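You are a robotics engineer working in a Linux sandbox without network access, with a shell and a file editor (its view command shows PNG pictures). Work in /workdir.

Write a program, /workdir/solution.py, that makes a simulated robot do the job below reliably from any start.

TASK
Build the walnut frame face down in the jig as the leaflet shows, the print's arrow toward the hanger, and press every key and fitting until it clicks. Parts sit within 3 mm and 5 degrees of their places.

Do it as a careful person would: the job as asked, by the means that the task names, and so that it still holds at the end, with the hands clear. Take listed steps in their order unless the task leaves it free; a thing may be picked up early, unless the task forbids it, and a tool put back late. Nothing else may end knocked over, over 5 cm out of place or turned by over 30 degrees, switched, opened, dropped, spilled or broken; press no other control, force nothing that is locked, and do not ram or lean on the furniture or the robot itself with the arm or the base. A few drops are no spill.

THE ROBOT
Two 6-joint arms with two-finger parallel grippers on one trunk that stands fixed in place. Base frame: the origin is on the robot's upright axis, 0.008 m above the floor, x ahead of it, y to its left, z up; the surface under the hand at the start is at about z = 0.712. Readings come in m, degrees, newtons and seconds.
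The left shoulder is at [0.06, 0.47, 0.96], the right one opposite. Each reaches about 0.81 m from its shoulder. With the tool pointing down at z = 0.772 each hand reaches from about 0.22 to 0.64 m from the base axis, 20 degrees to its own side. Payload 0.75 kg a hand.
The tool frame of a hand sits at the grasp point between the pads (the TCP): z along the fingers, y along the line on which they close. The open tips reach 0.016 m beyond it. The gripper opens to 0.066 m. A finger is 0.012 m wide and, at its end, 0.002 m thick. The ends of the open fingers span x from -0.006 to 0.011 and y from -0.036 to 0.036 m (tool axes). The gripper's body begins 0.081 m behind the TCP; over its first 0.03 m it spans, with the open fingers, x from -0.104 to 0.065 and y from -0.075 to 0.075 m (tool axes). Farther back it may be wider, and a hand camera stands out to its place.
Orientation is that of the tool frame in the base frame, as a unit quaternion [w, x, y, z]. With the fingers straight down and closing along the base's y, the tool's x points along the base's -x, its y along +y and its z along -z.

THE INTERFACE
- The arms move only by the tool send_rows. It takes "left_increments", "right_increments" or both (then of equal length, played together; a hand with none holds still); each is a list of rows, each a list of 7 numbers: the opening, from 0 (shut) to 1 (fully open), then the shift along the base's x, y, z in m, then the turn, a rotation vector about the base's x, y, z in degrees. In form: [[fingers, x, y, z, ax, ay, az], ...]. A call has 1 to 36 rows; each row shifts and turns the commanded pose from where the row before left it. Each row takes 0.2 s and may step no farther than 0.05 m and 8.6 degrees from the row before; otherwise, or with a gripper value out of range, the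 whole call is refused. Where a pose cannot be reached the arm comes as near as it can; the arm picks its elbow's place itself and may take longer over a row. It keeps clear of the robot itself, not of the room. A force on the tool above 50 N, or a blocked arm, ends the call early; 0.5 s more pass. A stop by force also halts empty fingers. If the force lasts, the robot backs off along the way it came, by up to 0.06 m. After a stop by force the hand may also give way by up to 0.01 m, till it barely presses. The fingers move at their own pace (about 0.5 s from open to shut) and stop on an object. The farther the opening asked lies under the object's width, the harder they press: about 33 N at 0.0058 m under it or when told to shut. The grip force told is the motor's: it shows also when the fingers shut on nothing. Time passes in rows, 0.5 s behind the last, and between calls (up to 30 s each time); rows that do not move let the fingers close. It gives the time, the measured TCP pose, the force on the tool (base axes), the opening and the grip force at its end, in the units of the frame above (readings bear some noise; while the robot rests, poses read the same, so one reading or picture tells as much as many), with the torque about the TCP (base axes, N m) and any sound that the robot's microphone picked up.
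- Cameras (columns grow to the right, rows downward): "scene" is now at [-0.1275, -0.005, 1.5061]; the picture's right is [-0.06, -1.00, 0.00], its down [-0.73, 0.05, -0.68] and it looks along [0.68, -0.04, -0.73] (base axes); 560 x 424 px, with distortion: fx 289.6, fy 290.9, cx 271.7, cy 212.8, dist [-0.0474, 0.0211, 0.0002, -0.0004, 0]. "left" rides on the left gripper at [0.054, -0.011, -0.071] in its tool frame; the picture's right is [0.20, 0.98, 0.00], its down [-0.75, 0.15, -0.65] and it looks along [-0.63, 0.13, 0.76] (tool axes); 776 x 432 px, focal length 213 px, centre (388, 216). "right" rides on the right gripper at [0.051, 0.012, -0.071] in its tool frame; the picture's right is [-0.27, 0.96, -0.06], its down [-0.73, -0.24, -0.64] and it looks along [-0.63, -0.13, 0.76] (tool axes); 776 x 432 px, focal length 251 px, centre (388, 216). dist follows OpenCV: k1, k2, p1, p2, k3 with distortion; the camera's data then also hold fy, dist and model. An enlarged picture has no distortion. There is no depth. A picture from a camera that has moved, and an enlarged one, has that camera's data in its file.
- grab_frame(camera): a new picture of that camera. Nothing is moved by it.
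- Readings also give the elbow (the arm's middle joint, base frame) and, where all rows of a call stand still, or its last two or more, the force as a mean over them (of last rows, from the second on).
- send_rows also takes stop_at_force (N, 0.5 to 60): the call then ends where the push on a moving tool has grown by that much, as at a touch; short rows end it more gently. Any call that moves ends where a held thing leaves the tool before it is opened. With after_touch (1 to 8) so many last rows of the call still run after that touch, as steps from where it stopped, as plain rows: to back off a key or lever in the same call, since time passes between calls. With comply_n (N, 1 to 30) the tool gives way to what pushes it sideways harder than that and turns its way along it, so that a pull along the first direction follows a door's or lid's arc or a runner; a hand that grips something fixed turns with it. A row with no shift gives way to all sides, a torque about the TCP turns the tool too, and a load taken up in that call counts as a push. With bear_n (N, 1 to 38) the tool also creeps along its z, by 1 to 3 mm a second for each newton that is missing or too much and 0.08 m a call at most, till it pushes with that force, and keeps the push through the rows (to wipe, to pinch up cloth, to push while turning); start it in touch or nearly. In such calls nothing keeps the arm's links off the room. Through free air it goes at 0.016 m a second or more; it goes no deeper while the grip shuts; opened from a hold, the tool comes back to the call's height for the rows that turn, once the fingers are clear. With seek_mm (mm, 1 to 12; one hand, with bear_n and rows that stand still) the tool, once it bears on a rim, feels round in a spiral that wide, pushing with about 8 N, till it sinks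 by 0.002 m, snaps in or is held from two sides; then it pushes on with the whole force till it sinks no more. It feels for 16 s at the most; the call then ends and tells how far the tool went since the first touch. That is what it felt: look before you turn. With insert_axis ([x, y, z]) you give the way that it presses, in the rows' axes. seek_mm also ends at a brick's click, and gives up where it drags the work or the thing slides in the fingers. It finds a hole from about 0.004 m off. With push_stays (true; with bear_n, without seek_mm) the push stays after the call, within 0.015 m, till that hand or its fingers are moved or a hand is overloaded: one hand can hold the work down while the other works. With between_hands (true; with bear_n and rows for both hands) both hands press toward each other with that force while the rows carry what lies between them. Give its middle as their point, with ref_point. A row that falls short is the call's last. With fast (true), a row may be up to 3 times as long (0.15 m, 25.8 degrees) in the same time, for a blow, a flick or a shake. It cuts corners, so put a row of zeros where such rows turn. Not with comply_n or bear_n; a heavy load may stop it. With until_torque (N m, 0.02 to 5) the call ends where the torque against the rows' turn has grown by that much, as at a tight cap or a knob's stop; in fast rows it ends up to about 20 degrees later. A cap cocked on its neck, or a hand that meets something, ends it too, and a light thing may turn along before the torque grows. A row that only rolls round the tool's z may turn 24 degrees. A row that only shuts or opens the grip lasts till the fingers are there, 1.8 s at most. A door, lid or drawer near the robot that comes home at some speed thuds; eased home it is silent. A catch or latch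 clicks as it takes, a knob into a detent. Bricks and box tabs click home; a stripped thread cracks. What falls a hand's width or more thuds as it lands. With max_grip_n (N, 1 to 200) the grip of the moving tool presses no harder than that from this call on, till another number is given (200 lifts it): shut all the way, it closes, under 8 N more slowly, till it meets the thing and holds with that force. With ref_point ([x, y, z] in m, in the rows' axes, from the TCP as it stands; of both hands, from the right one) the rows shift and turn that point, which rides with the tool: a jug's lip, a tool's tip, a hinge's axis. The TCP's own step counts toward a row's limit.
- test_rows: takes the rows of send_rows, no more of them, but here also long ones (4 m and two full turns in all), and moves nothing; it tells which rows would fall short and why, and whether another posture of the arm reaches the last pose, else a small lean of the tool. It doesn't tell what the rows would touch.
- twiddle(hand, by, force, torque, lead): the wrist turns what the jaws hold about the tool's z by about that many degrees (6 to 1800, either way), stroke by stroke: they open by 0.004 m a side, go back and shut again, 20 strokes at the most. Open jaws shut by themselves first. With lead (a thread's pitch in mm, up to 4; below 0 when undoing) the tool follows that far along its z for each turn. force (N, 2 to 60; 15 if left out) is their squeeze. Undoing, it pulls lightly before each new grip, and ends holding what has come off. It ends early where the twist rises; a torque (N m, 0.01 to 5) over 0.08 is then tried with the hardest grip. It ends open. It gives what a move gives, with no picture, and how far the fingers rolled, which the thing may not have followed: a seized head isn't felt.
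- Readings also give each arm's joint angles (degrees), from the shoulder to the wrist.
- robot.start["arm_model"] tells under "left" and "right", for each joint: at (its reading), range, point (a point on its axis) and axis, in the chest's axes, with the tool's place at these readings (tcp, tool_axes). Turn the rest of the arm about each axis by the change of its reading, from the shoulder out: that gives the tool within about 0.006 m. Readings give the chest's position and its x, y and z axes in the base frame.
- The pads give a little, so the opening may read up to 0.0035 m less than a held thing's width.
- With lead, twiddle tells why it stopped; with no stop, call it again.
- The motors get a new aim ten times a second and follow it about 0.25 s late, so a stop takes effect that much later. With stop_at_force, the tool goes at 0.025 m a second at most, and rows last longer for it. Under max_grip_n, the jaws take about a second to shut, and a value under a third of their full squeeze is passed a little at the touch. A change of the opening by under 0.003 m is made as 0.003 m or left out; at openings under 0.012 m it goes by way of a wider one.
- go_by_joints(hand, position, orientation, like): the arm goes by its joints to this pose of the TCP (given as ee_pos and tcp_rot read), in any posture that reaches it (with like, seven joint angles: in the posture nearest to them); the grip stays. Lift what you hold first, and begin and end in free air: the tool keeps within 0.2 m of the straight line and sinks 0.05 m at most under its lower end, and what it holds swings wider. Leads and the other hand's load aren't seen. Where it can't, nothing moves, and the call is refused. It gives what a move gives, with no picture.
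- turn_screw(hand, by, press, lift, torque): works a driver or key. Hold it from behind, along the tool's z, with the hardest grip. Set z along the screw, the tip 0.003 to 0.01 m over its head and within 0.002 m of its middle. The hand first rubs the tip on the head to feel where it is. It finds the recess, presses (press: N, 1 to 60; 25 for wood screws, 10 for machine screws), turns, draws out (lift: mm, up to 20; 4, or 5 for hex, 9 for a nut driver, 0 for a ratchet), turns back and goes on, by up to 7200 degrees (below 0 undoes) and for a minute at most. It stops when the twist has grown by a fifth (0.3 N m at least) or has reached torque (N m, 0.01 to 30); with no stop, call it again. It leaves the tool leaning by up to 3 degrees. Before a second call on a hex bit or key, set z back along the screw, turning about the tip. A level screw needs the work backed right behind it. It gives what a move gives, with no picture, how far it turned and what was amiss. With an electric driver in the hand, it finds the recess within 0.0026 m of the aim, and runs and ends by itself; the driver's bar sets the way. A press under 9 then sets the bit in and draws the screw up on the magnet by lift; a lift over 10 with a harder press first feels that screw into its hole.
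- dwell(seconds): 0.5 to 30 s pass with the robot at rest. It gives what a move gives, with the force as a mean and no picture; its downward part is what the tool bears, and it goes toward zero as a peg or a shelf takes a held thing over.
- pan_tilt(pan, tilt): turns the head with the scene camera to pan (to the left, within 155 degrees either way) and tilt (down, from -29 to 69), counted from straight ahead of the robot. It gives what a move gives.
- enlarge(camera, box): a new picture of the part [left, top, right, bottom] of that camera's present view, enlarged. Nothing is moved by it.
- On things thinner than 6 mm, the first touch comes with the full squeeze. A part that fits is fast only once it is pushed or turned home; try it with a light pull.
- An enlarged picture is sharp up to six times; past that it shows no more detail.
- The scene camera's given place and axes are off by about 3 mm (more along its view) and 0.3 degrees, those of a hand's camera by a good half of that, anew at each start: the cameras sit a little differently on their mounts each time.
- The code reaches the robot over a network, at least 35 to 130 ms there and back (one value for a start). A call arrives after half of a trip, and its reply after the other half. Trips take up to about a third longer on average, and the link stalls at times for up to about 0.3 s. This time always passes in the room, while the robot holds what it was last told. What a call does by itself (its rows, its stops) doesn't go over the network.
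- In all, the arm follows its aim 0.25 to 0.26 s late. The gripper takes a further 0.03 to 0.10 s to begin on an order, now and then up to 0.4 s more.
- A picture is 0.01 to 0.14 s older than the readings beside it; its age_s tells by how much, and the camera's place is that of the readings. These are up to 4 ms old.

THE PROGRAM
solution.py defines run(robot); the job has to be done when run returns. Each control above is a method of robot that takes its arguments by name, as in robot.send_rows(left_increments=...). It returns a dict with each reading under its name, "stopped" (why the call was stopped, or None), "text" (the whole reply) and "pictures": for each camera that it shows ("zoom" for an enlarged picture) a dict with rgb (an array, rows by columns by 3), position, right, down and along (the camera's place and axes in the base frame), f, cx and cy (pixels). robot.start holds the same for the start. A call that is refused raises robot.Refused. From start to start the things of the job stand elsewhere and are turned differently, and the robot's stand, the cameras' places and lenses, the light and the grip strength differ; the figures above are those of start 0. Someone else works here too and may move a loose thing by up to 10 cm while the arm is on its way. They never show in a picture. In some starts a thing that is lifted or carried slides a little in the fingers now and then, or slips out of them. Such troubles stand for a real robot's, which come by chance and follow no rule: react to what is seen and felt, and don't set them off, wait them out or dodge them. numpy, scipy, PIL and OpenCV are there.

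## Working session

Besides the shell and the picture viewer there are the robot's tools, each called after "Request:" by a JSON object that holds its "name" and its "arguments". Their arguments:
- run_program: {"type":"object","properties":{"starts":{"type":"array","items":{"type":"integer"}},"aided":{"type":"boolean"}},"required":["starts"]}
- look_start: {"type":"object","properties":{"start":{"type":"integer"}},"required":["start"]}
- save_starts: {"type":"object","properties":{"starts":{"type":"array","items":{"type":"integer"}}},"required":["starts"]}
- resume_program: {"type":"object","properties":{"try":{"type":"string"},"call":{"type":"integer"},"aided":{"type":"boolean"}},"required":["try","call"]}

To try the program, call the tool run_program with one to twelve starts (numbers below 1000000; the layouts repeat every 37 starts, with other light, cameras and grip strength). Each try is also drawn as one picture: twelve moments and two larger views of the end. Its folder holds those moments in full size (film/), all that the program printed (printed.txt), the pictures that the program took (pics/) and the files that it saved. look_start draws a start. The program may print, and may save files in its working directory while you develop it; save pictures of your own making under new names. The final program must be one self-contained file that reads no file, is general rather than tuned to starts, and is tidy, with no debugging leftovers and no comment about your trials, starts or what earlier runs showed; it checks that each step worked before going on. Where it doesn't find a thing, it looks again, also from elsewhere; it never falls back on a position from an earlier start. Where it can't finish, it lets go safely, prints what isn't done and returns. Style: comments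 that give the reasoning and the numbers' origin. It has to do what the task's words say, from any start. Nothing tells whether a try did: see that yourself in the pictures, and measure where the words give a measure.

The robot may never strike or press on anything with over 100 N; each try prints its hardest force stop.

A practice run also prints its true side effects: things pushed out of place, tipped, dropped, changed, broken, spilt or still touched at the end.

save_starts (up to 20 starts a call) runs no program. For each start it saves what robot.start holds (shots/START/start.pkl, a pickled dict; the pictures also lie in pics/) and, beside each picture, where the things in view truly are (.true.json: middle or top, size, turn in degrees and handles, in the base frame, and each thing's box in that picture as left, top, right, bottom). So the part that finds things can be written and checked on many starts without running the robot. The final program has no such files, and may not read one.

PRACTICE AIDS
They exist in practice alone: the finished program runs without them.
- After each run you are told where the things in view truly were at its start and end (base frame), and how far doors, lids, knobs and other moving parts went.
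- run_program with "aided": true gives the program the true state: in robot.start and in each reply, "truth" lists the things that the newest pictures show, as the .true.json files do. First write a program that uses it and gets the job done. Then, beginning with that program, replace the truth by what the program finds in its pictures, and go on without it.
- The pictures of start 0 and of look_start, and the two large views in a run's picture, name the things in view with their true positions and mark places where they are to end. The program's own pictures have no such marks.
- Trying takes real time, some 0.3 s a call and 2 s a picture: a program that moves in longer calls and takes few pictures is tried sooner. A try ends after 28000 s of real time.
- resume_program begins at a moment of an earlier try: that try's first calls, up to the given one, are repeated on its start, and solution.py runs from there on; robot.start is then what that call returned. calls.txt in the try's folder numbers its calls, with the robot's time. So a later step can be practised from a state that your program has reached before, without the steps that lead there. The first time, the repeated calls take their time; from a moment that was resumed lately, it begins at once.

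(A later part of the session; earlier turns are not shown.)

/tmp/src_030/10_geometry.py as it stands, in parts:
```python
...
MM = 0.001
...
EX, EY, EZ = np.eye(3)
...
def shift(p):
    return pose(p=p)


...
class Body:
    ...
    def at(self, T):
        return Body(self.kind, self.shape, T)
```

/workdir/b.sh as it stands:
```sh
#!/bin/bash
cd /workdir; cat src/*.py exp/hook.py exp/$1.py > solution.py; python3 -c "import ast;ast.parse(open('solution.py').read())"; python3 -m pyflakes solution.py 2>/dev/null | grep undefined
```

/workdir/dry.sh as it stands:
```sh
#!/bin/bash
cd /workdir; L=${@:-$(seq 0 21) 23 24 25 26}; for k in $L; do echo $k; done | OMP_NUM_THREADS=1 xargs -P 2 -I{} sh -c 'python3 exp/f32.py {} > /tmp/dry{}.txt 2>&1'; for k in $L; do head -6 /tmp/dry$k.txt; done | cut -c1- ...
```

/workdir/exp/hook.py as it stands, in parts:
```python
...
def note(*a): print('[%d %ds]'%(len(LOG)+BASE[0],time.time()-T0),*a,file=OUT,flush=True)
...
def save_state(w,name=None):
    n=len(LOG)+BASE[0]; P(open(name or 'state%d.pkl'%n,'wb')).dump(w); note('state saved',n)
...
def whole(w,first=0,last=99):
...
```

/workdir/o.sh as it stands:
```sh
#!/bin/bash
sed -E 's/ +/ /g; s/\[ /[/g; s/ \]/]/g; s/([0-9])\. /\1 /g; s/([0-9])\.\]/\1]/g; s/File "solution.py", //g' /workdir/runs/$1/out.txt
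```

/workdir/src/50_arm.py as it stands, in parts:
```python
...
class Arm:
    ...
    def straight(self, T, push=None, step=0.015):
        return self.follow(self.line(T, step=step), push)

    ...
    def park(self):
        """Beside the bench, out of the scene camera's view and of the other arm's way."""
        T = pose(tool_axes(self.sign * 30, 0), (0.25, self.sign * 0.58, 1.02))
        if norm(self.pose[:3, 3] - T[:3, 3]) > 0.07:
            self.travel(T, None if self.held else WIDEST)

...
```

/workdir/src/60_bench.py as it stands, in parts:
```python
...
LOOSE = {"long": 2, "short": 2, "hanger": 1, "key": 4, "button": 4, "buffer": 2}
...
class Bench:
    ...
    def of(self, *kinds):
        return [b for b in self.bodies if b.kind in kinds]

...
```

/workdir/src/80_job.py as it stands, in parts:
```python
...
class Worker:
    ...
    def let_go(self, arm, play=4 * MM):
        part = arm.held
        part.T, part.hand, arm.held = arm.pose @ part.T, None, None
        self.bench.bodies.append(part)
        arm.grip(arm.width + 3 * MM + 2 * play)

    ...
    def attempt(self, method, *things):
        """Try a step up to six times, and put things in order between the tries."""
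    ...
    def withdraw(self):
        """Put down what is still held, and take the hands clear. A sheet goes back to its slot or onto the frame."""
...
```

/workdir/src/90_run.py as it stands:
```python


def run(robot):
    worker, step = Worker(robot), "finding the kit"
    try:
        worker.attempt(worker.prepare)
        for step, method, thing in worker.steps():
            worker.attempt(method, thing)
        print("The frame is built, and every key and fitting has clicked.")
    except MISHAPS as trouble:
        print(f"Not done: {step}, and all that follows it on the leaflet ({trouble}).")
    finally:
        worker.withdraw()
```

```bash
cd /workdir && ./rep <<'EOF'
@@@ 10
import copy
===
import contextlib
import copy
@@@ 80
                if arm.held:
                    arm.straight(shift(-EZ * self.bench.room([arm.held.at(arm.pose @ arm.held.T)])) @ arm.pose, -EZ, 0.006)
                    self.let_go(arm, 0.012)
                arm.park()
===
                for _ in range(15 * bool(arm.held)):        # straight down, by the room that is left, until it touches
                    room = self.bench.room([arm.held.at(arm.pose @ arm.held.T)])
                    arm.straight(shift(-max(0, room) * EZ) @ arm.pose, -EZ, 0.006)
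                    if room < 3 * MM:
                        self.let_go(arm, 0.012)
                        break
                arm.park()
EOF
cat > exp/e15.py <<'EOF'
def go(robot):
    w=Worker(robot)
    try: w.attempt(w.prepare); save_state(w); note('parts',[b.kind for b in w.bench.of(*LOOSE)],w.bench.scale); whole(w)
    finally: w.withdraw()
EOF
./b.sh e15; ./dry.sh 2
```

```text
2 calls 660 rows 3443 takes 16 28s
```

Request:
{"name": "run_program", "arguments": {"starts": [94,98,93,96,95,80,83,37,39,40,44,45], "aided": true}}

```text
start 94: the program ran to its end; ended at 1675 s after 914 calls; force stops 0; side effects: none; picture: runs/033_start94/film.png
truly, at the start (base frame, m): long moulding middle [0.466, 0.27, 0.733], turned 5.0 degrees; short moulding middle [0.463, 0.15, 0.733], turned -173.0 degrees; long moulding middle [0.433, 0.202, 0.733], turned 5.0 degrees; short moulding middle [0.409, 0.362, 0.733], turned -139.0 degrees; acrylic pane middle [0.373, -0.353, 0.788], turned -96.0 degrees; window mount middle [0.413, -0.357, 0.788], turned -96.0 degrees; red pickup print middle [0.452, -0.362, 0.788], turned -96.0 degrees; studded backing board middle [0.488, -0.365, 0.788], turned -96.0 degrees; dovetail key middle [0.249, -0.383, 0.724], turned -17.0 degrees; retaining button middle [0.233, -0.341, 0.723], turned -9.0 degrees; retaining button middle [0.246, -0.471, 0.723], turned -31.0 degrees; dovetail key middle [0.345, -0.371, 0.724], turned 41.0 degrees; dovetail key middle [0.303, -0.202, 0.724], turned -153.0 degrees; retaining button middle [0.317, -0.306, 0.723], turned 100.0 degrees; sawtooth hanger middle [0.258, -0.021, 0.723], turned -28.0 degrees; wall buffer middle [0.265, 0.352, 0.724], turned -159.0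 degrees
truly, at the end (base frame, m): long moulding middle [0.479, -0.063, 0.751], turned 84.0 degrees; short moulding middle [0.416, 0.043, 0.751], turned 174.0 degrees; long moulding middle [0.333, -0.047, 0.751], turned -96.0 degrees; short moulding middle [0.396, -0.153, 0.751], turned -6.0 degrees; red pickup print middle [0.406, -0.056, 0.754], turned 84.0 degrees; studded backing board middle [0.406, -0.056, 0.76], turned -96.0 degrees; dovetail key middle [0.472, -0.164, 0.752], turned 174.0 degrees; retaining button middle [0.335, -0.048, 0.765], turned -111.0 degrees; dovetail key middle [0.341, 0.053, 0.752], turned -4.0 degrees; retaining button middle [0.397, -0.151, 0.765], turned -38.0 degrees; dovetail key middle [0.32, -0.147, 0.752], turned 84.0 degrees; retaining button middle [0.477, -0.063, 0.765], turned 177.0 degrees; dovetail key middle [0.492, 0.037, 0.752], turned -96.0 degrees; retaining button middle [0.416, 0.041, 0.765], turned 79.0 degrees; sawtooth hanger middle [0.435, -0.059, 0.764], turned -96.0 degrees; wall buffer middle [0.379, 0.006, 0.765], turned 107.0 degrees
truly, parts that move: mailer right inner wall turns from 90 (shut) to 0 (open) degrees: -0 at the start, -0 to -0 on the way, -0 at the end

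start 98: the program ran to its end; ended at 1371 s after 791 calls; force stops 1, the hardest at 50 N; side effects: none; picture: runs/033_start98/film.png
truly, at the start (base frame, m): long moulding middle [0.54, 0.277, 0.738], turned -2.0 degrees; short moulding middle [0.532, 0.208, 0.738], turned -8.0 degrees; long moulding middle [0.501, 0.114, 0.738], turned 0.0 degrees; short moulding middle [0.586, 0.37, 0.738], turned -149.0 degrees; acrylic pane middle [0.522, -0.361, 0.795], turned -91.0 degrees; window mount middle [0.562, -0.362, 0.795], turned -91.0 degrees; red pickup print middle [0.603, -0.363, 0.795], turned -91.0 degrees; studded backing board middle [0.641, -0.363, 0.795], turned -91.0 degrees; dovetail key middle [0.67, -0.243, 0.729], turned 59.0 degrees; retaining button middle [0.433, -0.254, 0.728], turned 131.0 degrees; dovetail key middle [0.407, -0.284, 0.729], turned 85.0 degrees; retaining button middle [0.382, -0.398, 0.728], turned 111.0 degrees; dovetail key middle [0.348, 0.214, 0.729], turned 58.0 degrees; retaining button middle [0.355, -0.148, 0.728], turned 90.0 degrees; dovetail key middle [0.327, -0.205, 0.729], turned -117.0 degrees; retaining button middle [0.617, -0.238, 0.728], turned 63.0 degrees
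truly, at the end (base frame, m): long moulding middle [0.605, -0.063, 0.756], turned 89.0 degrees; short moulding middle [0.531, 0.039, 0.756], turned 179.0 degrees; long moulding middle [0.455, -0.06, 0.756], turned -91.0 degrees; short moulding middle [0.528, -0.162, 0.756], turned -1.0 degrees; red pickup print middle [0.53, -0.062, 0.759], turned 89.0 degrees; studded backing board middle [0.53, -0.062, 0.765], turned -91.0 degrees; dovetail key middle [0.45, -0.164, 0.757], turned -89.0 degrees; retaining button middle [0.603, -0.063, 0.771], turned 162.0 degrees; retaining button middle [0.528, -0.16, 0.771], turned -111.0 degrees; retaining button middle [0.531, 0.037, 0.771], turned -150.0 degrees; retaining button middle [0.457, -0.06, 0.771], turned 65.0 degrees; sawtooth hanger middle [0.366, 0.053, 0.727], turned -8.0 degrees; wall buffer middle [0.502, 0.405, 0.729], turned -38.0 degrees; wall buffer middle [0.349, -0.357, 0.729], turned -47.0 degrees; label middle [0.505, 0.529, 0.797], turned -91.0 degrees; mailer right front ear middle [0.381, 0.734, 0.723], turned to -0.0 degrees (shut 90.0, open 0.0)
truly, parts that move: mailer right front ear turns from 90 (shut) to 0 (open) degrees: -0 at the start, -0 to -0 on the way, -0 at the end
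<run_path>.Trouble: the fingers did not get around the buffer

start 93: the program ran to its end; ended at 1299 s after 749 calls; force stops 0; side effects: none; picture: runs/033_start93/film.png
truly, at the start (base frame, m): long moulding middle [0.639, 0.403, 0.728], turned -164.0 degrees; short moulding middle [0.534, 0.321, 0.728], turned -7.0 degrees; long moulding middle [0.566, 0.254, 0.728], turned -179.0 degrees; short moulding middle [0.482, 0.183, 0.728], turned 180.0 degrees; acrylic pane middle [0.559, -0.313, 0.784], turned -87.0 degrees; window mount middle [0.599, -0.311, 0.784], turned -87.0 degrees; red pickup print middle [0.639, -0.309, 0.784], turned -87.0 degrees; studded backing board middle [0.676, -0.307, 0.785], turned -87.0 degrees; dovetail key middle [0.389, -0.068, 0.719], turned 118.0 degrees; retaining button middle [0.366, -0.206, 0.718], turned -155.0 degrees; dovetail key middle [0.362, -0.006, 0.719], turned 79.0 degrees; retaining button middle [0.36, 0.089, 0.718], turned 43.0 degrees; dovetail key middle [0.376, -0.256, 0.719], turned -171.0 degrees; retaining button middle [0.357, -0.095, 0.718], turned 118.0 degrees; dovetail key middle [0.342, 0.361, 0.719], turned 154.0 degrees; retaining button middle [0.475, -0.238, 0.718], turned -41.0 degrees
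truly, at the end (base frame, m): long moulding middle [0.618, -0.01, 0.746], turned 93.0 degrees; short moulding middle [0.55, -0.113, 0.746], turned 3.0 degrees; long moulding middle [0.47, -0.017, 0.746], turned -87.0 degrees; short moulding middle [0.539, 0.086, 0.746], turned -177.0 degrees; red pickup print middle [0.544, -0.013, 0.749], turned 93.0 degrees; studded backing board middle [0.543, -0.013, 0.755], turned -87.0 degrees; dovetail key middle [0.627, -0.112, 0.748], turned -177.0 degrees; retaining button middle [0.472, -0.017, 0.761], turned -107.0 degrees; dovetail key middle [0.462, 0.085, 0.748], turned 5.0 degrees; retaining button middle [0.539, 0.084, 0.761], turned 3.0 degrees; dovetail key middle [0.473, -0.12, 0.748], turned -87.0 degrees; retaining button middle [0.616, -0.01, 0.761], turned 150.0 degrees; dovetail key middle [0.616, 0.092, 0.748], turned 94.0 degrees; retaining button middle [0.55, -0.111, 0.761], turned 53.0 degrees; sawtooth hanger middle [0.573, -0.011, 0.76], turned -87.0 degrees; wall buffer middle [0.506, 0.045, 0.761], turned -10.0 degrees
truly, parts that move: mailer right front ear turns from 90 (shut) to 0 (open) degrees: -0 at the start, -0 to -0 on the way, -0 at the end

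start 96: the program ran to its end; ended at 1551 s after 955 calls; force stops 0; side effects: none; picture: runs/033_start96/film.png
truly, at the start (base frame, m): long moulding middle [0.426, 0.305, 0.74], turned 0.0 degrees; short moulding middle [0.353, 0.361, 0.74], turned 8.0 degrees; long moulding middle [0.587, 0.376, 0.74], turned -153.0 degrees; short moulding middle [0.339, 0.545, 0.74], turned 63.0 degrees; acrylic pane middle [0.459, -0.172, 0.793], turned -84.0 degrees; window mount middle [0.496, -0.168, 0.793], turned -84.0 degrees; red pickup print middle [0.534, -0.164, 0.793], turned -84.0 degrees; studded backing board middle [0.568, -0.16, 0.793], turned -84.0 degrees; dovetail key middle [0.277, 0.031, 0.732], turned 36.0 degrees; retaining button middle [0.341, -0.17, 0.731], turned -51.0 degrees; dovetail key middle [0.344, -0.222, 0.732], turned 112.0 degrees; retaining button middle [0.261, 0.096, 0.731], turned 150.0 degrees; dovetail key middle [0.446, 0.563, 0.732], turned -149.0 degrees; retaining button middle [0.514, -0.034, 0.731], turned -38.0 degrees; sawtooth hanger middle [0.479, 0.504, 0.73], turned 30.0 degrees; wall buffer middle [0.408, -0.231, 0.731], turned -30.0 degrees
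truly, at the end (base frame, m): long moulding middle [0.357, 0.119, 0.757], turned -84.0 degrees; short moulding middle [0.416, 0.219, 0.757], turned -174.0 degrees; long moulding middle [0.495, 0.134, 0.757], turned 96.0 degrees; short moulding middle [0.435, 0.034, 0.757], turned 6.0 degrees; red pickup print middle [0.426, 0.127, 0.76], turned 96.0 degrees; studded backing board middle [0.426, 0.126, 0.765], turned -84.0 degrees; dovetail key middle [0.344, 0.214, 0.758], turned -172.0 degrees; retaining button middle [0.416, 0.217, 0.77], turned 77.0 degrees; dovetail key middle [0.364, 0.024, 0.758], turned -84.0 degrees; retaining button middle [0.435, 0.036, 0.77], turned 0.0 degrees; dovetail key middle [0.507, 0.039, 0.758], turned 4.0 degrees; retaining button middle [0.493, 0.134, 0.77], turned -108.0 degrees; dovetail key middle [0.488, 0.229, 0.758], turned 96.0 degrees; retaining button middle [0.358, 0.119, 0.77], turned 174.0 degrees; sawtooth hanger middle [0.454, 0.129, 0.769], turned -84.0 degrees; wall buffer middle [0.388, 0.179, 0.77], turned -111.0 degrees

start 95: the program ran to its end; ended at 1398 s after 840 calls; force stops 0; side effects: none; picture: runs/033_start95/film.png
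truly, at the start (base frame, m): long moulding middle [0.366, 0.172, 0.739], turned 15.0 degrees; short moulding middle [0.428, 0.247, 0.739], turned 174.0 degrees; long moulding middle [0.612, 0.296, 0.739], turned -15.0 degrees; short moulding middle [0.26, 0.397, 0.739], turned -90.0 degrees; acrylic pane middle [0.43, -0.33, 0.793], turned -89.0 degrees; window mount middle [0.469, -0.33, 0.793], turned -89.0 degrees; red pickup print middle [0.508, -0.329, 0.793], turned -89.0 degrees; studded backing board middle [0.544, -0.329, 0.793], turned -89.0 degrees; dovetail key middle [0.243, -0.205, 0.73], turned 55.0 degrees; retaining button middle [0.336, -0.463, 0.729], turned 45.0 degrees; dovetail key middle [0.263, 0.088, 0.73], turned 125.0 degrees; retaining button middle [0.333, 0.319, 0.729], turned -49.0 degrees; dovetail key middle [0.274, -0.053, 0.73], turned -106.0 degrees; retaining button middle [0.37, -0.399, 0.729], turned -93.0 degrees; dovetail key middle [0.276, -0.353, 0.73], turned 127.0 degrees; sawtooth hanger middle [0.368, -0.235, 0.728], turned 89.0 degrees
truly, at the end (base frame, m): long moulding middle [0.354, -0.032, 0.756], turned -89.0 degrees; short moulding middle [0.425, 0.066, 0.756], turned -179.0 degrees; long moulding middle [0.499, -0.029, 0.756], turned 91.0 degrees; short moulding middle [0.427, -0.127, 0.756], turned 1.0 degrees; acrylic pane middle [0.426, -0.03, 0.753], turned -89.0 degrees; studded backing board middle [0.425, -0.032, 0.765], turned -89.0 degrees; dovetail key middle [0.502, -0.129, 0.757], turned -180.0 degrees; retaining button middle [0.427, -0.125, 0.77], turned 51.0 degrees; dovetail key middle [0.5, 0.07, 0.757], turned -88.0 degrees; retaining button middle [0.425, 0.064, 0.77], turned 29.0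 degrees; dovetail key middle [0.35, 0.068, 0.757], turned -179.0 degrees; retaining button middle [0.356, -0.032, 0.77], turned 179.0 degrees; dovetail key middle [0.353, -0.131, 0.757], turned 91.0 degrees; retaining button middle [0.497, -0.029, 0.77], turned -126.0 degrees; sawtooth hanger middle [0.454, -0.031, 0.769], turned -89.0 degrees; wall buffer middle [0.393, -0.09, 0.77], turned -105.0 degrees
truly, parts that move: mailer right inner wall turns from 90 (shut) to 0 (open) degrees: -0 at the start, -0 to -0 on the way, -0 at the end

start 80: the program ran to its end; ended at 792 s after 504 calls; force stops 0; side effects: none; picture: runs/033_start80/film.png
truly, at the start (base frame, m): long moulding middle [0.531, 0.219, 0.746], turned 1.0 degrees; short moulding middle [0.5, 0.273, 0.746], turned 6.0 degrees; long moulding middle [0.518, 0.326, 0.746], turned 3.0 degrees; short moulding middle [0.557, 0.4, 0.746], turned 5.0 degrees; acrylic pane middle [0.563, -0.292, 0.805], turned -85.0 degrees; window mount middle [0.605, -0.288, 0.805], turned -85.0 degrees; red pickup print middle [0.647, -0.284, 0.805], turned -85.0 degrees; studded backing board middle [0.686, -0.281, 0.805], turned -85.0 degrees; dovetail key middle [0.387, -0.031, 0.737], turned -24.0 degrees; retaining button middle [0.551, 0.459, 0.735], turned 14.0 degrees; dovetail key middle [0.351, 0.037, 0.737], turned -1.0 degrees; retaining button middle [0.358, 0.191, 0.735], turned 79.0 degrees; dovetail key middle [0.509, -0.37, 0.737], turned -177.0 degrees; retaining button middle [0.503, -0.182, 0.735], turned -66.0 degrees; dovetail key middle [0.457, -0.404, 0.737], turned 53.0 degrees; retaining button middle [0.405, -0.226, 0.735], turned 67.0 degrees
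truly, at the end (base frame, m): long moulding middle [0.462, 0.001, 0.765], turned -85.0 degrees; short moulding middle [0.53, 0.112, 0.765], turned -175.0 degrees; long moulding middle [0.618, 0.014, 0.765], turned 95.0 degrees; short moulding middle [0.549, -0.098, 0.765], turned 5.0 degrees; acrylic pane middle [0.563, -0.292, 0.805], turned -85.0 degrees; window mount middle [0.605, -0.288, 0.805], turned -85.0 degrees; red pickup print middle [0.647, -0.284, 0.805], turned -85.0 degrees; studded backing board middle [0.686, -0.281, 0.805], turned -85.0 degrees; dovetail key middle [0.449, 0.108, 0.767], turned 6.0 degrees; retaining button middle [0.551, 0.459, 0.735], turned 14.0 degrees; retaining button middle [0.358, 0.191, 0.735], turned 79.0 degrees; dovetail key middle [0.631, -0.093, 0.766], turned -175.0 degrees; retaining button middle [0.503, -0.182, 0.735], turned -66.0 degrees; dovetail key middle [0.372, -0.012, 0.737], turned 5.0 degrees; retaining button middle [0.405, -0.226, 0.735], turned 67.0 degrees; sawtooth hanger middle [0.464, -0.234, 0.735], turned -79.0 degrees
<run_path>.Trouble: the key did not go into its seat

start 83: the program ran to its end; ended at 1611 s after 955 calls; force stops 2, the hardest at 50 N; side effects: none; picture: runs/033_start83/film.png
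truly, at the start (base frame, m): long moulding middle [0.494, 0.093, 0.729], turned 166.0 degrees; short moulding middle [0.402, 0.264, 0.729], turned -5.0 degrees; long moulding middle [0.505, 0.183, 0.729], turned -14.0 degrees; short moulding middle [0.535, 0.369, 0.729], turned 28.0 degrees; acrylic pane middle [0.567, -0.383, 0.781], turned -83.0 degrees; window mount middle [0.604, -0.378, 0.781], turned -83.0 degrees; red pickup print middle [0.642, -0.374, 0.781], turned -83.0 degrees; studded backing board middle [0.676, -0.369, 0.781], turned -83.0 degrees; dovetail key middle [0.346, -0.126, 0.72], turned -41.0 degrees; retaining button middle [0.476, -0.242, 0.719], turned -77.0 degrees; dovetail key middle [0.323, 0.044, 0.72], turned 150.0 degrees; retaining button middle [0.31, 0.096, 0.719], turned -120.0 degrees; dovetail key middle [0.588, -0.247, 0.72], turned 48.0 degrees; retaining button middle [0.516, -0.489, 0.719], turned 1.0 degrees; dovetail key middle [0.442, -0.473, 0.72], turned -111.0 degrees; retaining button middle [0.509, -0.297, 0.719], turned -103.0 degrees
truly, at the end (base frame, m): long moulding middle [0.461, -0.093, 0.745], turned -83.0 degrees; short moulding middle [0.518, 0.007, 0.745], turned -173.0 degrees; long moulding middle [0.598, -0.076, 0.745], turned 97.0 degrees; short moulding middle [0.541, -0.177, 0.745], turned 7.0 degrees; window mount middle [0.529, -0.084, 0.745], turned -83.0 degrees; red pickup print middle [0.53, -0.085, 0.748], turned 97.0 degrees; studded backing board middle [0.529, -0.085, 0.754], turned -83.0 degrees; dovetail key middle [0.446, 0.001, 0.746], turned 7.0 degrees; retaining button middle [0.596, -0.076, 0.759], turned -128.0 degrees; dovetail key middle [0.589, 0.019, 0.746],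 turned 97.0 degrees; retaining button middle [0.518, 0.006, 0.759], turned -173.0 degrees; dovetail key middle [0.613, -0.171, 0.746], turned -173.0 degrees; retaining button middle [0.541, -0.175, 0.759], turned 38.0 degrees; dovetail key middle [0.47, -0.189, 0.746], turned 97.0 degrees; retaining button middle [0.462, -0.093, 0.759], turned 82.0 degrees; sawtooth hanger middle [0.557, -0.082, 0.758], turned -83.0 degrees

start 37: the program ran to its end; ended at 561 s after 283 calls; force stops 0; side effects: none; picture: runs/033_start37/film.png
truly, at the start (base frame, m): long moulding middle [0.472, 0.16, 0.728], turned 2.0 degrees; short moulding middle [0.569, 0.224, 0.728], turned -165.0 degrees; long moulding middle [0.466, 0.415, 0.728], turned 16.0 degrees; short moulding middle [0.572, 0.328, 0.728], turned -9.0 degrees; acrylic pane middle [0.489, -0.319, 0.787], turned -88.0 degrees; window mount middle [0.531, -0.318, 0.788], turned -88.0 degrees; red pickup print middle [0.573, -0.316, 0.788], turned -88.0 degrees; studded backing board middle [0.612, -0.315, 0.788], turned -88.0 degrees; dovetail key middle [0.312, -0.147, 0.719], turned 150.0 degrees; retaining button middle [0.438, 0.278, 0.718], turned 17.0 degrees; dovetail key middle [0.386, -0.384, 0.719], turned 7.0 degrees; retaining button middle [0.324, 0.009, 0.718], turned 7.0 degrees; dovetail key middle [0.396, -0.436, 0.719], turned -156.0 degrees; dovetail key middle [0.455, -0.428, 0.719], turned 60.0 degrees; retaining button middle [0.306, 0.068, 0.718], turned 114.0 degrees; sawtooth hanger middle [0.333, -0.232, 0.717], turned 124.0 degrees
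truly, at the end (base frame, m): long moulding middle [0.472, 0.16, 0.728], turned 2.0 degrees; short moulding middle [0.569, 0.224, 0.728], turned -165.0 degrees; long moulding middle [0.46, -0.024, 0.747], turned 2.0 degrees; short moulding middle [0.572, 0.328, 0.728], turned -9.0 degrees; acrylic pane middle [0.489, -0.319, 0.787], turned -88.0 degrees; window mount middle [0.531, -0.318, 0.788], turned -88.0 degrees; red pickup print middle [0.573, -0.316, 0.788], turned -88.0 degrees; studded backing board middle [0.612, -0.315, 0.788], turned -88.0 degrees; retaining button middle [0.438, 0.278, 0.718], turned 17.0 degrees; dovetail key middle [0.386, -0.384, 0.719], turned 7.0 degrees; retaining button middle [0.324, 0.009, 0.718], turned 7.0 degrees; dovetail key middle [0.396, -0.436, 0.719], turned -156.0 degrees; dovetail key middle [0.455, -0.428, 0.719], turned 60.0 degrees; retaining button middle [0.306, 0.068, 0.718], turned 114.0 degrees; sawtooth hanger middle [0.333, -0.232, 0.717], turned 124.0 degrees; label middle [0.428, 0.569, 0.787], turned -88.0 degrees
truly, parts that move: mailer right inner wall turns from 90 (shut) to 0 (open) degrees: -0 at the start, -0 to -0 on the way, -0 at the end; mailer right front ear turns from 90 (shut) to 0 (open) degrees: -0 at the start, -0 to -0 on the way, -0 at the end; mailer right outer wall turns from 90 (shut) to 0 (open) degrees: -0 at the start, -0 to -0 on the way, -0 at the end
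<run_path>.Trouble: a moulding has shifted in the fingers

start 39: the program ran to its end; ended at 1830 s after 1016 calls; force stops 0; side effects: none; picture: runs/033_start39/film.png
truly, at the start (base frame, m): long moulding middle [0.445, 0.288, 0.745], turned 7.0 degrees; short moulding middle [0.454, 0.341, 0.745], turned -177.0 degrees; long moulding middle [0.318, 0.415, 0.745], turned -177.0 degrees; short moulding middle [0.39, 0.506, 0.745], turned 16.0 degrees; acrylic pane middle [0.502, -0.206, 0.798], turned -83.0 degrees; window mount middle [0.54, -0.201, 0.798], turned -83.0 degrees; red pickup print middle [0.577, -0.196, 0.798], turned -83.0 degrees; studded backing board middle [0.612, -0.192, 0.798], turned -83.0 degrees; dovetail key middle [0.288, 0.071, 0.736], turned -168.0 degrees; retaining button middle [0.307, 0.31, 0.735], turned 68.0 degrees; retaining button middle [0.589, -0.059, 0.735], turned -36.0 degrees; dovetail key middle [0.423, -0.341, 0.736], turned -101.0 degrees; retaining button middle [0.343, -0.019, 0.735], turned -7.0 degrees; dovetail key middle [0.281, 0.166, 0.736], turned -105.0 degrees; retaining button middle [0.386, -0.24, 0.735], turned 112.0 degrees; sawtooth hanger middle [0.384, -0.097, 0.735], turned -101.0 degrees
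truly, at the end (base frame, m): long moulding middle [0.395, 0.083, 0.762], turned -83.0 degrees; short moulding middle [0.453, 0.185, 0.762], turned -173.0 degrees; long moulding middle [0.535, 0.101, 0.762], turned 97.0 degrees; short moulding middle [0.477, -0.001, 0.762], turned 7.0 degrees; studded backing board middle [0.464, 0.093, 0.771], turned -83.0 degrees; retaining button middle [0.453, 0.184, 0.775], turned -106.0 degrees; dovetail key middle [0.55, 0.005, 0.763], turned -170.0 degrees; retaining button middle [0.397, 0.084, 0.775], turned -28.0 degrees; retaining button middle [0.533, 0.1, 0.775], turned -47.0 degrees; dovetail key middle [0.526, 0.197, 0.763], turned -82.0 degrees; retaining button middle [0.476, 0.001, 0.775], turned 34.0 degrees; sawtooth hanger middle [0.384, -0.097, 0.735], turned -101.0 degrees; wall buffer middle [0.42, -0.217, 0.736], turned -144.0 degrees; wall buffer middle [0.425, 0.145, 0.776], turned -2.0 degrees; label middle [0.357, 0.673, 0.805], turned -83.0 degrees; label feeder middle [0.399, 0.678, 0.767], turned -83.0 degrees
<run_path>.Trouble: something lies where the buffer was to be set down

start 40: the program ran to its end; ended at 1558 s after 868 calls; force stops 0; side effects: none; picture: runs/033_start40/film.png
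truly, at the start (base frame, m): long moulding middle [0.52, 0.273, 0.733], turned -176.0 degrees; short moulding middle [0.519, 0.132, 0.733], turned -166.0 degrees; long moulding middle [0.438, 0.362, 0.733], turned -2.0 degrees; short moulding middle [0.426, 0.205, 0.733], turned 167.0 degrees; acrylic pane middle [0.444, -0.356, 0.789], turned -95.0 degrees; window mount middle [0.484, -0.359, 0.789], turned -95.0 degrees; red pickup print middle [0.524, -0.363, 0.789], turned -95.0 degrees; studded backing board middle [0.561, -0.367, 0.789], turned -95.0 degrees; dovetail key middle [0.331, -0.032, 0.724], turned -120.0 degrees; retaining button middle [0.366, -0.227, 0.723], turned -159.0 degrees; dovetail key middle [0.327, -0.352, 0.724], turned -51.0 degrees; retaining button middle [0.332, 0.306, 0.723], turned 120.0 degrees; dovetail key middle [0.284, -0.234, 0.724], turned 28.0 degrees; retaining button middle [0.247, -0.428, 0.723], turned 59.0 degrees; dovetail key middle [0.293, -0.04, 0.724], turned -124.0 degrees; retaining button middle [0.698, -0.367, 0.723], turned 14.0 degrees
truly, at the end (base frame, m): long moulding middle [0.4, -0.05, 0.751], turned -95.0 degrees; short moulding middle [0.484, 0.042, 0.751], turned 175.0 degrees; long moulding middle [0.548, -0.064, 0.751], turned 85.0 degrees; short moulding middle [0.465, -0.156, 0.751], turned -5.0 degrees; red pickup print middle [0.474, -0.056, 0.754], turned 84.0 degrees; studded backing board middle [0.474, -0.057, 0.76], turned -95.0 degrees; dovetail key middle [0.408, 0.052, 0.752], turned 174.0 degrees; retaining button middle [0.402, -0.05, 0.765], turned 103.0 degrees; dovetail key middle [0.541, -0.166, 0.752], turned -6.0 degrees; retaining button middle [0.484, 0.04, 0.765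], turned -124.0 degrees; dovetail key middle [0.388, -0.151, 0.752], turned -96.0 degrees; retaining button middle [0.465, -0.154, 0.765], turned -169.0 degrees; dovetail key middle [0.561, 0.037, 0.752], turned -96.0 degrees; retaining button middle [0.546, -0.064, 0.765], turned 39.0 degrees; sawtooth hanger middle [0.503, -0.06, 0.764], turned -95.0 degrees; wall buffer middle [0.445, 0.006, 0.765], turned 99.0 degrees

start 44: the program ran to its end; ended at 1362 s after 798 calls; force stops 0; side effects: none; picture: runs/033_start44/film.png
truly, at the start (base frame, m): long moulding middle [0.521, 0.158, 0.733], turned 2.0 degrees; short moulding middle [0.477, 0.28, 0.733], turned -2.0 degrees; long moulding middle [0.463, 0.38, 0.733], turned 42.0 degrees; short moulding middle [0.452, 0.21, 0.733], turned 179.0 degrees; acrylic pane middle [0.487, -0.362, 0.79], turned -88.0 degrees; window mount middle [0.527, -0.361, 0.79], turned -88.0 degrees; red pickup print middle [0.568, -0.359, 0.79], turned -88.0 degrees; studded backing board middle [0.605, -0.358, 0.79], turned -88.0 degrees; dovetail key middle [0.325, 0.119, 0.724], turned 118.0 degrees; retaining button middle [0.284, -0.194, 0.723], turned 100.0 degrees; dovetail key middle [0.492, -0.232, 0.724], turned -150.0 degrees; retaining button middle [0.288, 0.363, 0.723], turned -9.0 degrees; retaining button middle [0.421, -0.466, 0.723], turned -75.0 degrees; dovetail key middle [0.356, -0.303, 0.724], turned 105.0 degrees; retaining button middle [0.386, -0.398, 0.723], turned -109.0 degrees; sawtooth hanger middle [0.377, 0.149, 0.723], turned -72.0 degrees
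truly, at the end (base frame, m): long moulding middle [0.403, -0.065, 0.751], turned -88.0 degrees; short moulding middle [0.482, -0.162, 0.751], turned 2.0 degrees; long moulding middle [0.552, -0.059, 0.751], turned 92.0 degrees; short moulding middle [0.473, 0.037, 0.751], turned -178.0 degrees; studded backing board middle [0.478, -0.061, 0.761], turned -88.0 degrees; dovetail key middle [0.551, 0.044, 0.753], turned 92.0 degrees; retaining button middle [0.55, -0.059, 0.766], turned -137.0 degrees; dovetail key middle [0.56, -0.161, 0.753], turned 4.0 degrees; retaining button middle [0.473, 0.035, 0.766], turned 101.0 degrees; dovetail key middle [0.396, 0.037, 0.753], turned -178.0 degrees; retaining button middle [0.482, -0.16, 0.766], turned 78.0 degrees; dovetail key middle [0.405, -0.168, 0.753], turned -87.0 degrees; retaining button middle [0.405, -0.065, 0.766], turned 168.0 degrees; sawtooth hanger middle [0.508, -0.06, 0.765], turned -88.0 degrees; wall buffer middle [0.442, -0.003, 0.766], turned -178.0 degrees; wall buffer middle [0.446, -0.123, 0.766], turned 25.0 degrees

start 45: the program ran to its end; ended at 1601 s after 904 calls; force stops 0; side effects: none; picture: runs/033_start45/film.png
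truly, at the start (base frame, m): long moulding middle [0.459, 0.394, 0.739], turned -17.0 degrees; short moulding middle [0.45, 0.135, 0.739], turned -5.0 degrees; long moulding middle [0.55, 0.312, 0.739], turned -2.0 degrees; short moulding middle [0.495, 0.214, 0.739], turned -10.0 degrees; acrylic pane middle [0.546, -0.359, 0.799], turned -84.0 degrees; window mount middle [0.589, -0.355, 0.799], turned -84.0 degrees; red pickup print middle [0.632, -0.35, 0.799], turned -84.0 degrees; studded backing board middle [0.671, -0.346, 0.799], turned -84.0 degrees; dovetail key middle [0.357, -0.119, 0.729], turned 97.0 degrees; retaining button middle [0.419, -0.445, 0.728], turned 140.0 degrees; dovetail key middle [0.359, -0.413, 0.729], turned 49.0 degrees; retaining button middle [0.366, 0.234, 0.728], turned 84.0 degrees; dovetail key middle [0.28, 0.338, 0.729], turned 65.0 degrees; retaining button middle [0.463, -0.299, 0.728], turned 119.0 degrees; retaining button middle [0.39, -0.252, 0.728], turned 159.0 degrees; sawtooth hanger middle [0.318, 0.073, 0.728], turned 165.0 degrees
truly, at the end (base frame, m): long moulding middle [0.599, -0.052, 0.758], turned 96.0 degrees; short moulding middle [0.509, 0.045, 0.758], turned -174.0 degrees; long moulding middle [0.441, -0.069, 0.758], turned -84.0 degrees; short moulding middle [0.531, -0.167, 0.758], turned 6.0 degrees; red pickup print middle [0.52, -0.06, 0.762], turned 96.0 degrees; studded backing board middle [0.519, -0.062, 0.768], turned -84.0 degrees; dovetail key middle [0.426, 0.04, 0.76], turned 6.0 degrees; retaining button middle [0.531, -0.165, 0.774], turned 148.0 degrees; dovetail key middle [0.614, -0.161, 0.76], turned 6.0 degrees; retaining button middle [0.509, 0.043, 0.774], turned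 41.0 degrees; dovetail key middle [0.591, 0.057, 0.76], turned 98.0 degrees; retaining button middle [0.443, -0.069, 0.774], turned -42.0 degrees; dovetail key middle [0.449, -0.179, 0.76], turned -84.0 degrees; retaining button middle [0.597, -0.053, 0.774], turned -166.0 degrees; sawtooth hanger middle [0.551, -0.059, 0.773], turned -84.0 degrees; wall buffer middle [0.476, -0.002, 0.774], turned -24.0 degrees
truly, parts that move: mailer right inner wall turns from 90 (shut) to 0 (open) degrees: -0 at the start, -0 to -0 on the way, -0 at the end; mailer right front ear turns from 90 (shut) to 0 (open) degrees: -0 at the start, -0 to -0 on the way, -0 at the end
```

```bash
cd /workdir; for s in 94 98 93 96 95 80 83 37 39 40 44 45; do echo "== $s"; ./o.sh 033_start$s | grep -E "TROUBLE|LOST|MOVED|AGAIN|NOT THERE|force|thud" | cut -c1-150 | head -16; done
```

```text
== 94
[292 630s] TROUBLE the key has shifted in the fingers
[315 665s] AGAIN [(array([214.25, -139.72, 724.46]), 89.29772954367513)]
[315 665s] NOT THERE 0.1
== 98
[691 1194s] AGAIN [(array([505.78, 411.55, 726.86]), 0.59645298680955)]
[691 1194s] NOT THERE 0.0
[698 1206s] >> stopped in row 3 (left hand): the force on the tool passed its limit at 50 N (the readings are from after the stop); the commanded pose
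[698 1206s] TROUBLE the left arm was stopped: stopped in row 3 (left hand): the force on the tool passed its limit at 50 N (the readings are from afte
[716 1225s] TROUBLE the fingers did not get around the buffer
[734 1243s] TROUBLE the fingers did not get around the buffer
[752 1261s] TROUBLE the fingers did not get around the buffer
[770 1279s] TROUBLE the fingers did not get around the buffer
[788 1297s] TROUBLE the fingers did not get around the buffer
== 93
[170 423s] AGAIN [(array([343.3 , 296.6 , 726.86]), 0.3242009716537956)]
[170 423s] NOT THERE 0.1
== 96
[42 135s] TROUBLE the right arm was stopped: out of reach
[53 152s] TROUBLE the rack with its four sheets was not seen
[687 1193s] AGAIN [(array([503.91, -23.07, 725.81]), 0.757411941762719)]
[687 1193s] NOT THERE 0.2
[724 1255s] TROUBLE the button did not go into its seat
== 95
[145 382s] AGAIN [(array([415.27, -84.3 , 751.2]), 0.5598576686049371)]
[145 382s] NOT THERE 0.0
[259 528s] TROUBLE the key did not stay in its seat
[264 537s] AGAIN [(array([513.64, -128.45, 767.4]), 1.012228569336497)]
[555 1040s] TROUBLE the button has shifted in the fingers
[801 1373s] NOT THERE 0.0
== 80
[242 480s] TROUBLE the key did not stay in its seat
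[257 497s] AGAIN [(array([636.58, -84 , 771.41]), 9.431271145162665)]
[271 522s] AGAIN [(array([634.48, -87.73, 771.19]), 2.5813546772219795)]
[271 522s] NOT THERE 0.0
[278 532s] TROUBLE the right arm was stopped: stopped in row 6 (right hand): the held thing left the tool; the commanded pose is now the measured one
[279 533s] LOST key [625.16 -89.1 890.49]
[295 551s] AGAIN [(array([462.82, -213.26, 736.47]), 88.58996624831357)]
[350 640s] AGAIN []
[350 640s] TROUBLE a key is no longer where it was
[393 697s] TROUBLE the key did not go into its seat
[443 761s] TROUBLE the key did not go into its seat
[495 836s] TROUBLE the key did not go into its seat
== 83
[58 152s] MOVED long [494.64 85.72 734.92] [541.07 114.7 734.92]
[461 795s] TROUBLE the mount does not lie flat in the frame
[654 1169s] >> stopped in row 2 (right hand): the force on the tool passed its limit at 50 N (the readings are from after the stop); the commanded pos
[654 1169s] TROUBLE the right arm was stopped: stopped in row 2 (right hand): the force on the tool passed its limit at 50 N (the readings are from af
[672 1189s] >> stopped in row 2 (right hand): the force on the tool passed its limit at 50 N (the readings are from after the stop); the commanded pos
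[672 1189s] TROUBLE the right arm was stopped: stopped in row 2 (right hand): the force on the tool passed its limit at 50 N (the readings are from af
[690 1210s] TROUBLE the fingers did not get around the button
[905 1505s] NOT THERE 0.1
== 37
[125 307s] TROUBLE a moulding lies 14 mm and 0 degrees off its place
[157 376s] TROUBLE a moulding lies 12 mm and 0 degrees off its place
[188 434s] TROUBLE a moulding lies 12 mm and 0 degrees off its place
[220 492s] TROUBLE a moulding lies 10 mm and 0 degrees off its place
[249 552s] TROUBLE a moulding did not go down between the stops
[273 603s] TROUBLE a moulding has shifted in the fingers
== 39
[44 116s] TROUBLE the right arm was stopped: out of reach
[88 271s] TROUBLE the right arm was stopped: out of reach
[145 405s] MOVED hanger [392.99 -91.26 727.06] [383.03 -89.95 727.07]
[145 406s] MOVED key [289.66 -80.66 728.49] [277.12 -78.81 728.49]
[145 406s] MOVED key [430.49 -322.92 728.49] [414.99 -323.96 728.49]
[145 410s] MOVED button [395.23 -226.25 727.51] [381.08 -226.62 727.5]
[145 412s] MOVED buffer [426.56 -201.17 728.25] [413.95 -202.61 728.25]
[188 480s] AGAIN [(array([392.14, 503.78, 736.79]), 0.28518880951291076)]
[188 480s] NOT THERE 0.1
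[307 631s] AGAIN [(array([427.81, -344.14, 728.39]), 0.38520387712625154)]
[307 631s] NOT THERE 0.1
[385 714s] TROUBLE the fingers closed to 0.0 mm on the pane
[403 736s] TROUBLE the fingers closed to 0.0 mm on the pane
[421 756s] TROUBLE the fingers closed to 0.0 mm on the pane
[439 778s] TROUBLE the fingers closed to 0.0 mm on the pane
[502 882s] TROUBLE the fingers closed to 0.0 mm on the mount
== 40
[15 68s] TROUBLE the left arm was stopped: out of reach
[274 518s] AGAIN [(array([312 , -297.92, 726.74]), 0.4930531932431497)]
[274 518s] NOT THERE 0.0
== 44
== 45
[108 281s] TROUBLE a moulding lies 10 mm and 0 degrees off its place
[139 340s] TROUBLE a moulding lies 12 mm and 0 degrees off its place
[154 388s] TROUBLE the fingers closed to 34 mm on the long
[181 455s] AGAIN [(array([586.45, -51.47, 759.72]), 23.578989723578456)]
[181 455s] NOT THERE 0.0
[704 1311s] TROUBLE the button has shifted in the fingers
[737 1366s] AGAIN [(array([350.07, -144.25, 726.49]), 0.4681627706322769)]
[737 1366s] NOT THERE 0.1
```

```bash
cd /workdir; ./o.sh 033_start37 | sed -n '/STEP 0/,/^\[158/p' | grep -v saved | cut -c1-170 | head -70; ls runs/033_start37/s01[0-2]*.jpg
```

```text
[101 264s] STEP 0 laying the far moulding
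[101 266s] take long left (0, -19, 25, 6.5) [466 412 737]
[104 275s] look l [-0.2 -0.1 1.2 -0.1 -0.2 -0] jig 0.00/0 | long 0.96/149 [1.2 0.4 -0]
[107 276s] lower 2 [-0.5 0.9 0.5 0.2 0.1 0] [2.2 -0.1 0.3]
[108 277s] width 31.3 of 31.6 32.8
[110 284s] hold 0.87 0 [0.32 0.11 -0.06 0.16 0.24 0.11]
[110 284s] look l [-0.2 0 -0.1 0 0 -0.1] jig 1.00/41 | long* 0.88/123 [-0 -0 -0 0 0 0]
[111 285s] lower 1 [0.9 -1.9 2.3 -0.4 -0.1 -0.1] [-8.5 7.3 0.7]
[113 288s] look l [0.4 -0.4 0.3 -0 0.1 -0] jig 0.82/56 | long* 0.83/133 [0.2 0.1 -0.1 -0.1 0.5 0]
[113 288s] ends [0.62 1.23] [1.75 1.13 -0.52 0.19 -0.22 -0.1] [-5.8 5 3.8]
[114 289s] final [-1.33 1.02 -0.39 -0.31 -0.07 0.11] [-9.9 6.7 2.9]
[117 292s] look l [-0.4 0.3 0.1 0.1 -0.1 0] jig 0.96/141 | long 0.77/147 [-0.3 0.4 0.1]
[117 293s] inward [13.27 15.68]
[121 303s] look r [-0.4 -0.7 0.1 0.2 -0.4 0.1] jig 0.86/78
[122 303s] lower 1 [0.6 -0.3 0.8 -0.1 -0.5 0.2] [-6.2 -6.4 2.3]
[125 307s] look r [0.1 -1.3 0.6 -0 0.2 -0] jig 0.83/70 | long 0.66/335 [0.4 -1.1 0]
[125 307s] inward [-1.2 -1.21]
[125 307s] LAID [1.69 -14.39 0 0 0 0]
[125 307s] TROUBLE a moulding lies 14 mm and 0 degrees off its place
[135 336s] take long right (0, 34, -25, 6.5) [565 -33 755]
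[137 344s] look r [-0.1 0.1 -0.4 -0 0 -0.1] jig 0.90/139 | long 0.72/266 [-0.2 0.5 -0.1]
[140 346s] lower 2 [0.5 -1.2 -0.5 0 -0.5 0] [-1.4 -0.6 0.4]
[141 347s] width 33.5 of 31.6 33.0
[143 358s] hold 0.57 280 [8.14 -0.36 -3.84 -0.05 7.97 -1.86]
[143 358s] look r [0.2 0.3 0.3 0.1 -0.1 -0] jig 0.90/10 | long* 0.67/188 [-0.2 0.1 -0 -0 -0.2 -0.2]
[144 363s] lower 1 [-7.2 11.5 4.9 0.7 0.2 0.1] [-1.4 -10.3 1.4]
[146 365s] look r [0.1 0 -0.3 -0 -0 -0] jig 1.00/4 | long* 0.67/178 [-1.3 0.1 -0.8 -1.2 -0.8 1.2]
[146 365s] ends [-0.29 -1.31] [-1.3 6.9 0.19 -0.25 -1.71 0.39] [-14.2 -20.7 8.6]
[147 366s] final [-2.19 6.3 1.29 0.27 -0.63 -0.11] [-17.1 -20.2 11.2]
[150 369s] look r [0.3 0.4 0.2 -0 0.2 -0] jig 0.93/142 | long 0.80/218 [0.2 0.8 0]
[150 369s] inward [2.73 3.86]
[153 373s] look r [-0.6 -0.2 0.2 -0.1 0 0] jig 0.82/56
[154 374s] lower 1 [1 -2.2 0.3 -0.3 0.1 -0.3] [-3.5 -3.6 1.5]
[157 376s] look r [0.3 -0.6 0.8 -0 -0 -0.1] jig 0.78/76 | long 0.70/356 [1 -0.3 -0]
[157 376s] inward [-0.81 -1.74]
[157 376s] LAID [1.69 -12.37 0 0 0 0.22]
[157 376s] TROUBLE a moulding lies 12 mm and 0 degrees off its place
[167 399s] take long right (0, 34, -25, 6.5) [565 -31 755]
[169 407s] look r [0.2 -0 0.3 -0 0 -0.1] jig 0.89/154 | long 0.72/257 [0.3 0.4 -0.1]
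[171 409s] lower 1 [-0.2 -1.1 -0.6 -0.1 0.1 -0.2] [-6.2 -3.1 3.2]
[172 410s] width 33.5 of 31.6 32.7
[174 417s] hold 0.65 280 [0.65 -0.27 1.2 -0.07 5.99 -1.58]
[174 417s] look r [0.2 0.3 0.4 0.2 -0.1 -0] jig 1.00/8 | long* 0.64/187 [-0.7 -0 0.6 0 0.1 0]
[175 421s] lower 1 [-6.1 13.8 5.9 1.5 0.5 -0.1] [-1.2 -11.2 1.5]
[177 423s] look r [0.1 0.1 0.2 0.1 -0.1 -0] jig 1.00/3 | long* 0.64/174 [-1.5 0.2 -1.5 -1.3 -1 0.8]
[177 423s] ends [0.37 -1.6] [-2.62 10.34 -0.12 -0.42 -1.56 -0.01] [-16.2 -20.6 8.8]
[178 424s] final [-2.61 8.5 1.46 0.22 -0.89 0.11] [-18.7 -21.3 10.6]
[181 427s] look r [-0.1 -0.1 -0.4 -0.2 0.2 0.1] jig 0.94/126 | long 0.79/212 [-0.4 -0.5 0.1]
[181 427s] inward [3.82 9.19]
[184 430s] look r [-0.4 0 0.4 -0.1 0 0.1] jig 0.84/68
[185 431s] lower 1 [1.8 -1.1 0.3 -0.2 0.1 -0.2] [-6.6 -6.2 3]
[188 434s] look r [0.4 -0.7 0.4 0 -0 -0] jig 0.75/72 | long 0.66/361 [0.8 -0.7 -0]
[188 434s] inward [-0.8 -1.78]
[188 434s] LAID [1.7 -12.28 0 0 0 0.23]
[188 434s] TROUBLE a moulding lies 12 mm and 0 degrees off its place
[198 454s] take long right (0, 34, -25, 6.5) [565 -31 755]
[200 461s] look r [0.3 0 0.4 -0 0 -0.1] jig 0.90/153 | long 0.73/259 [0.4 0.5 -0.1]
[202 465s] lower 1 [1.2 -0.5 0 0.2 -0.1 0] [-8.1 -5.5 2]
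[203 466s] width 33.5 of 31.6 33.2
[205 473s] hold 0.55 280 [0.25 -0.32 0.59 -0.92 6.16 -1.52]
[205 473s] look r [0.2 0.3 0.6 0.2 -0.1 -0] jig 0.88/8 | long* 0.55/201 [-0.4 0.2 0.2 -0.2 -0.1 -0]
[206 477s] lower 1 [-8.7 17.3 9.6 1.7 0.5 -0.2] [6.6 -11.9 -1.2]
[208 479s] look r [0 -0.1 -0.5 -0.1 -0 0] jig 0.25/4 | long* 0.16/188 [-0.2 -0.1 -1.7 0.2 0.6 0.5]
[208 480s] ends [1.73 4.04] [-5.04 10.56 -3.55 0.38 0.04 1.27] [-13.2 -22.4 12.7]
[209 481s] final [-4.55 7.5 -1.38 0.1 -0.07 0.14] [-17.1 -22.5 12.8]
[212 484s] look r [0 0.2 -0 -0.1 0.1 0] jig 0.92/146 | long 0.85/207 [-0.1 0.2 0.1]
[212 484s] inward [1.99 11.91]
[215 487s] look r [-0.5 -0.5 0.3 0 -0 0] jig 0.84/69
[217 489s] lower 2 [0.7 -0.4 -0.1 0.2 0.2 0.1] [-6.1 -6 2.2]
[220 492s] look r [0.2 -0.8 0.4 -0.1 0.1 -0] jig 0.82/77 | long 0.71/357 [0.5 -0.9 0]
runs/033_start37/s0101_006.jpg
runs/033_start37/s0104_007.jpg
runs/033_start37/s0110_008.jpg
runs/033_start37/s0113_009.jpg
runs/033_start37/s0117_010.jpg
runs/033_start37/s0121_011.jpg
runs/033_start37/s0125_012.jpg
```

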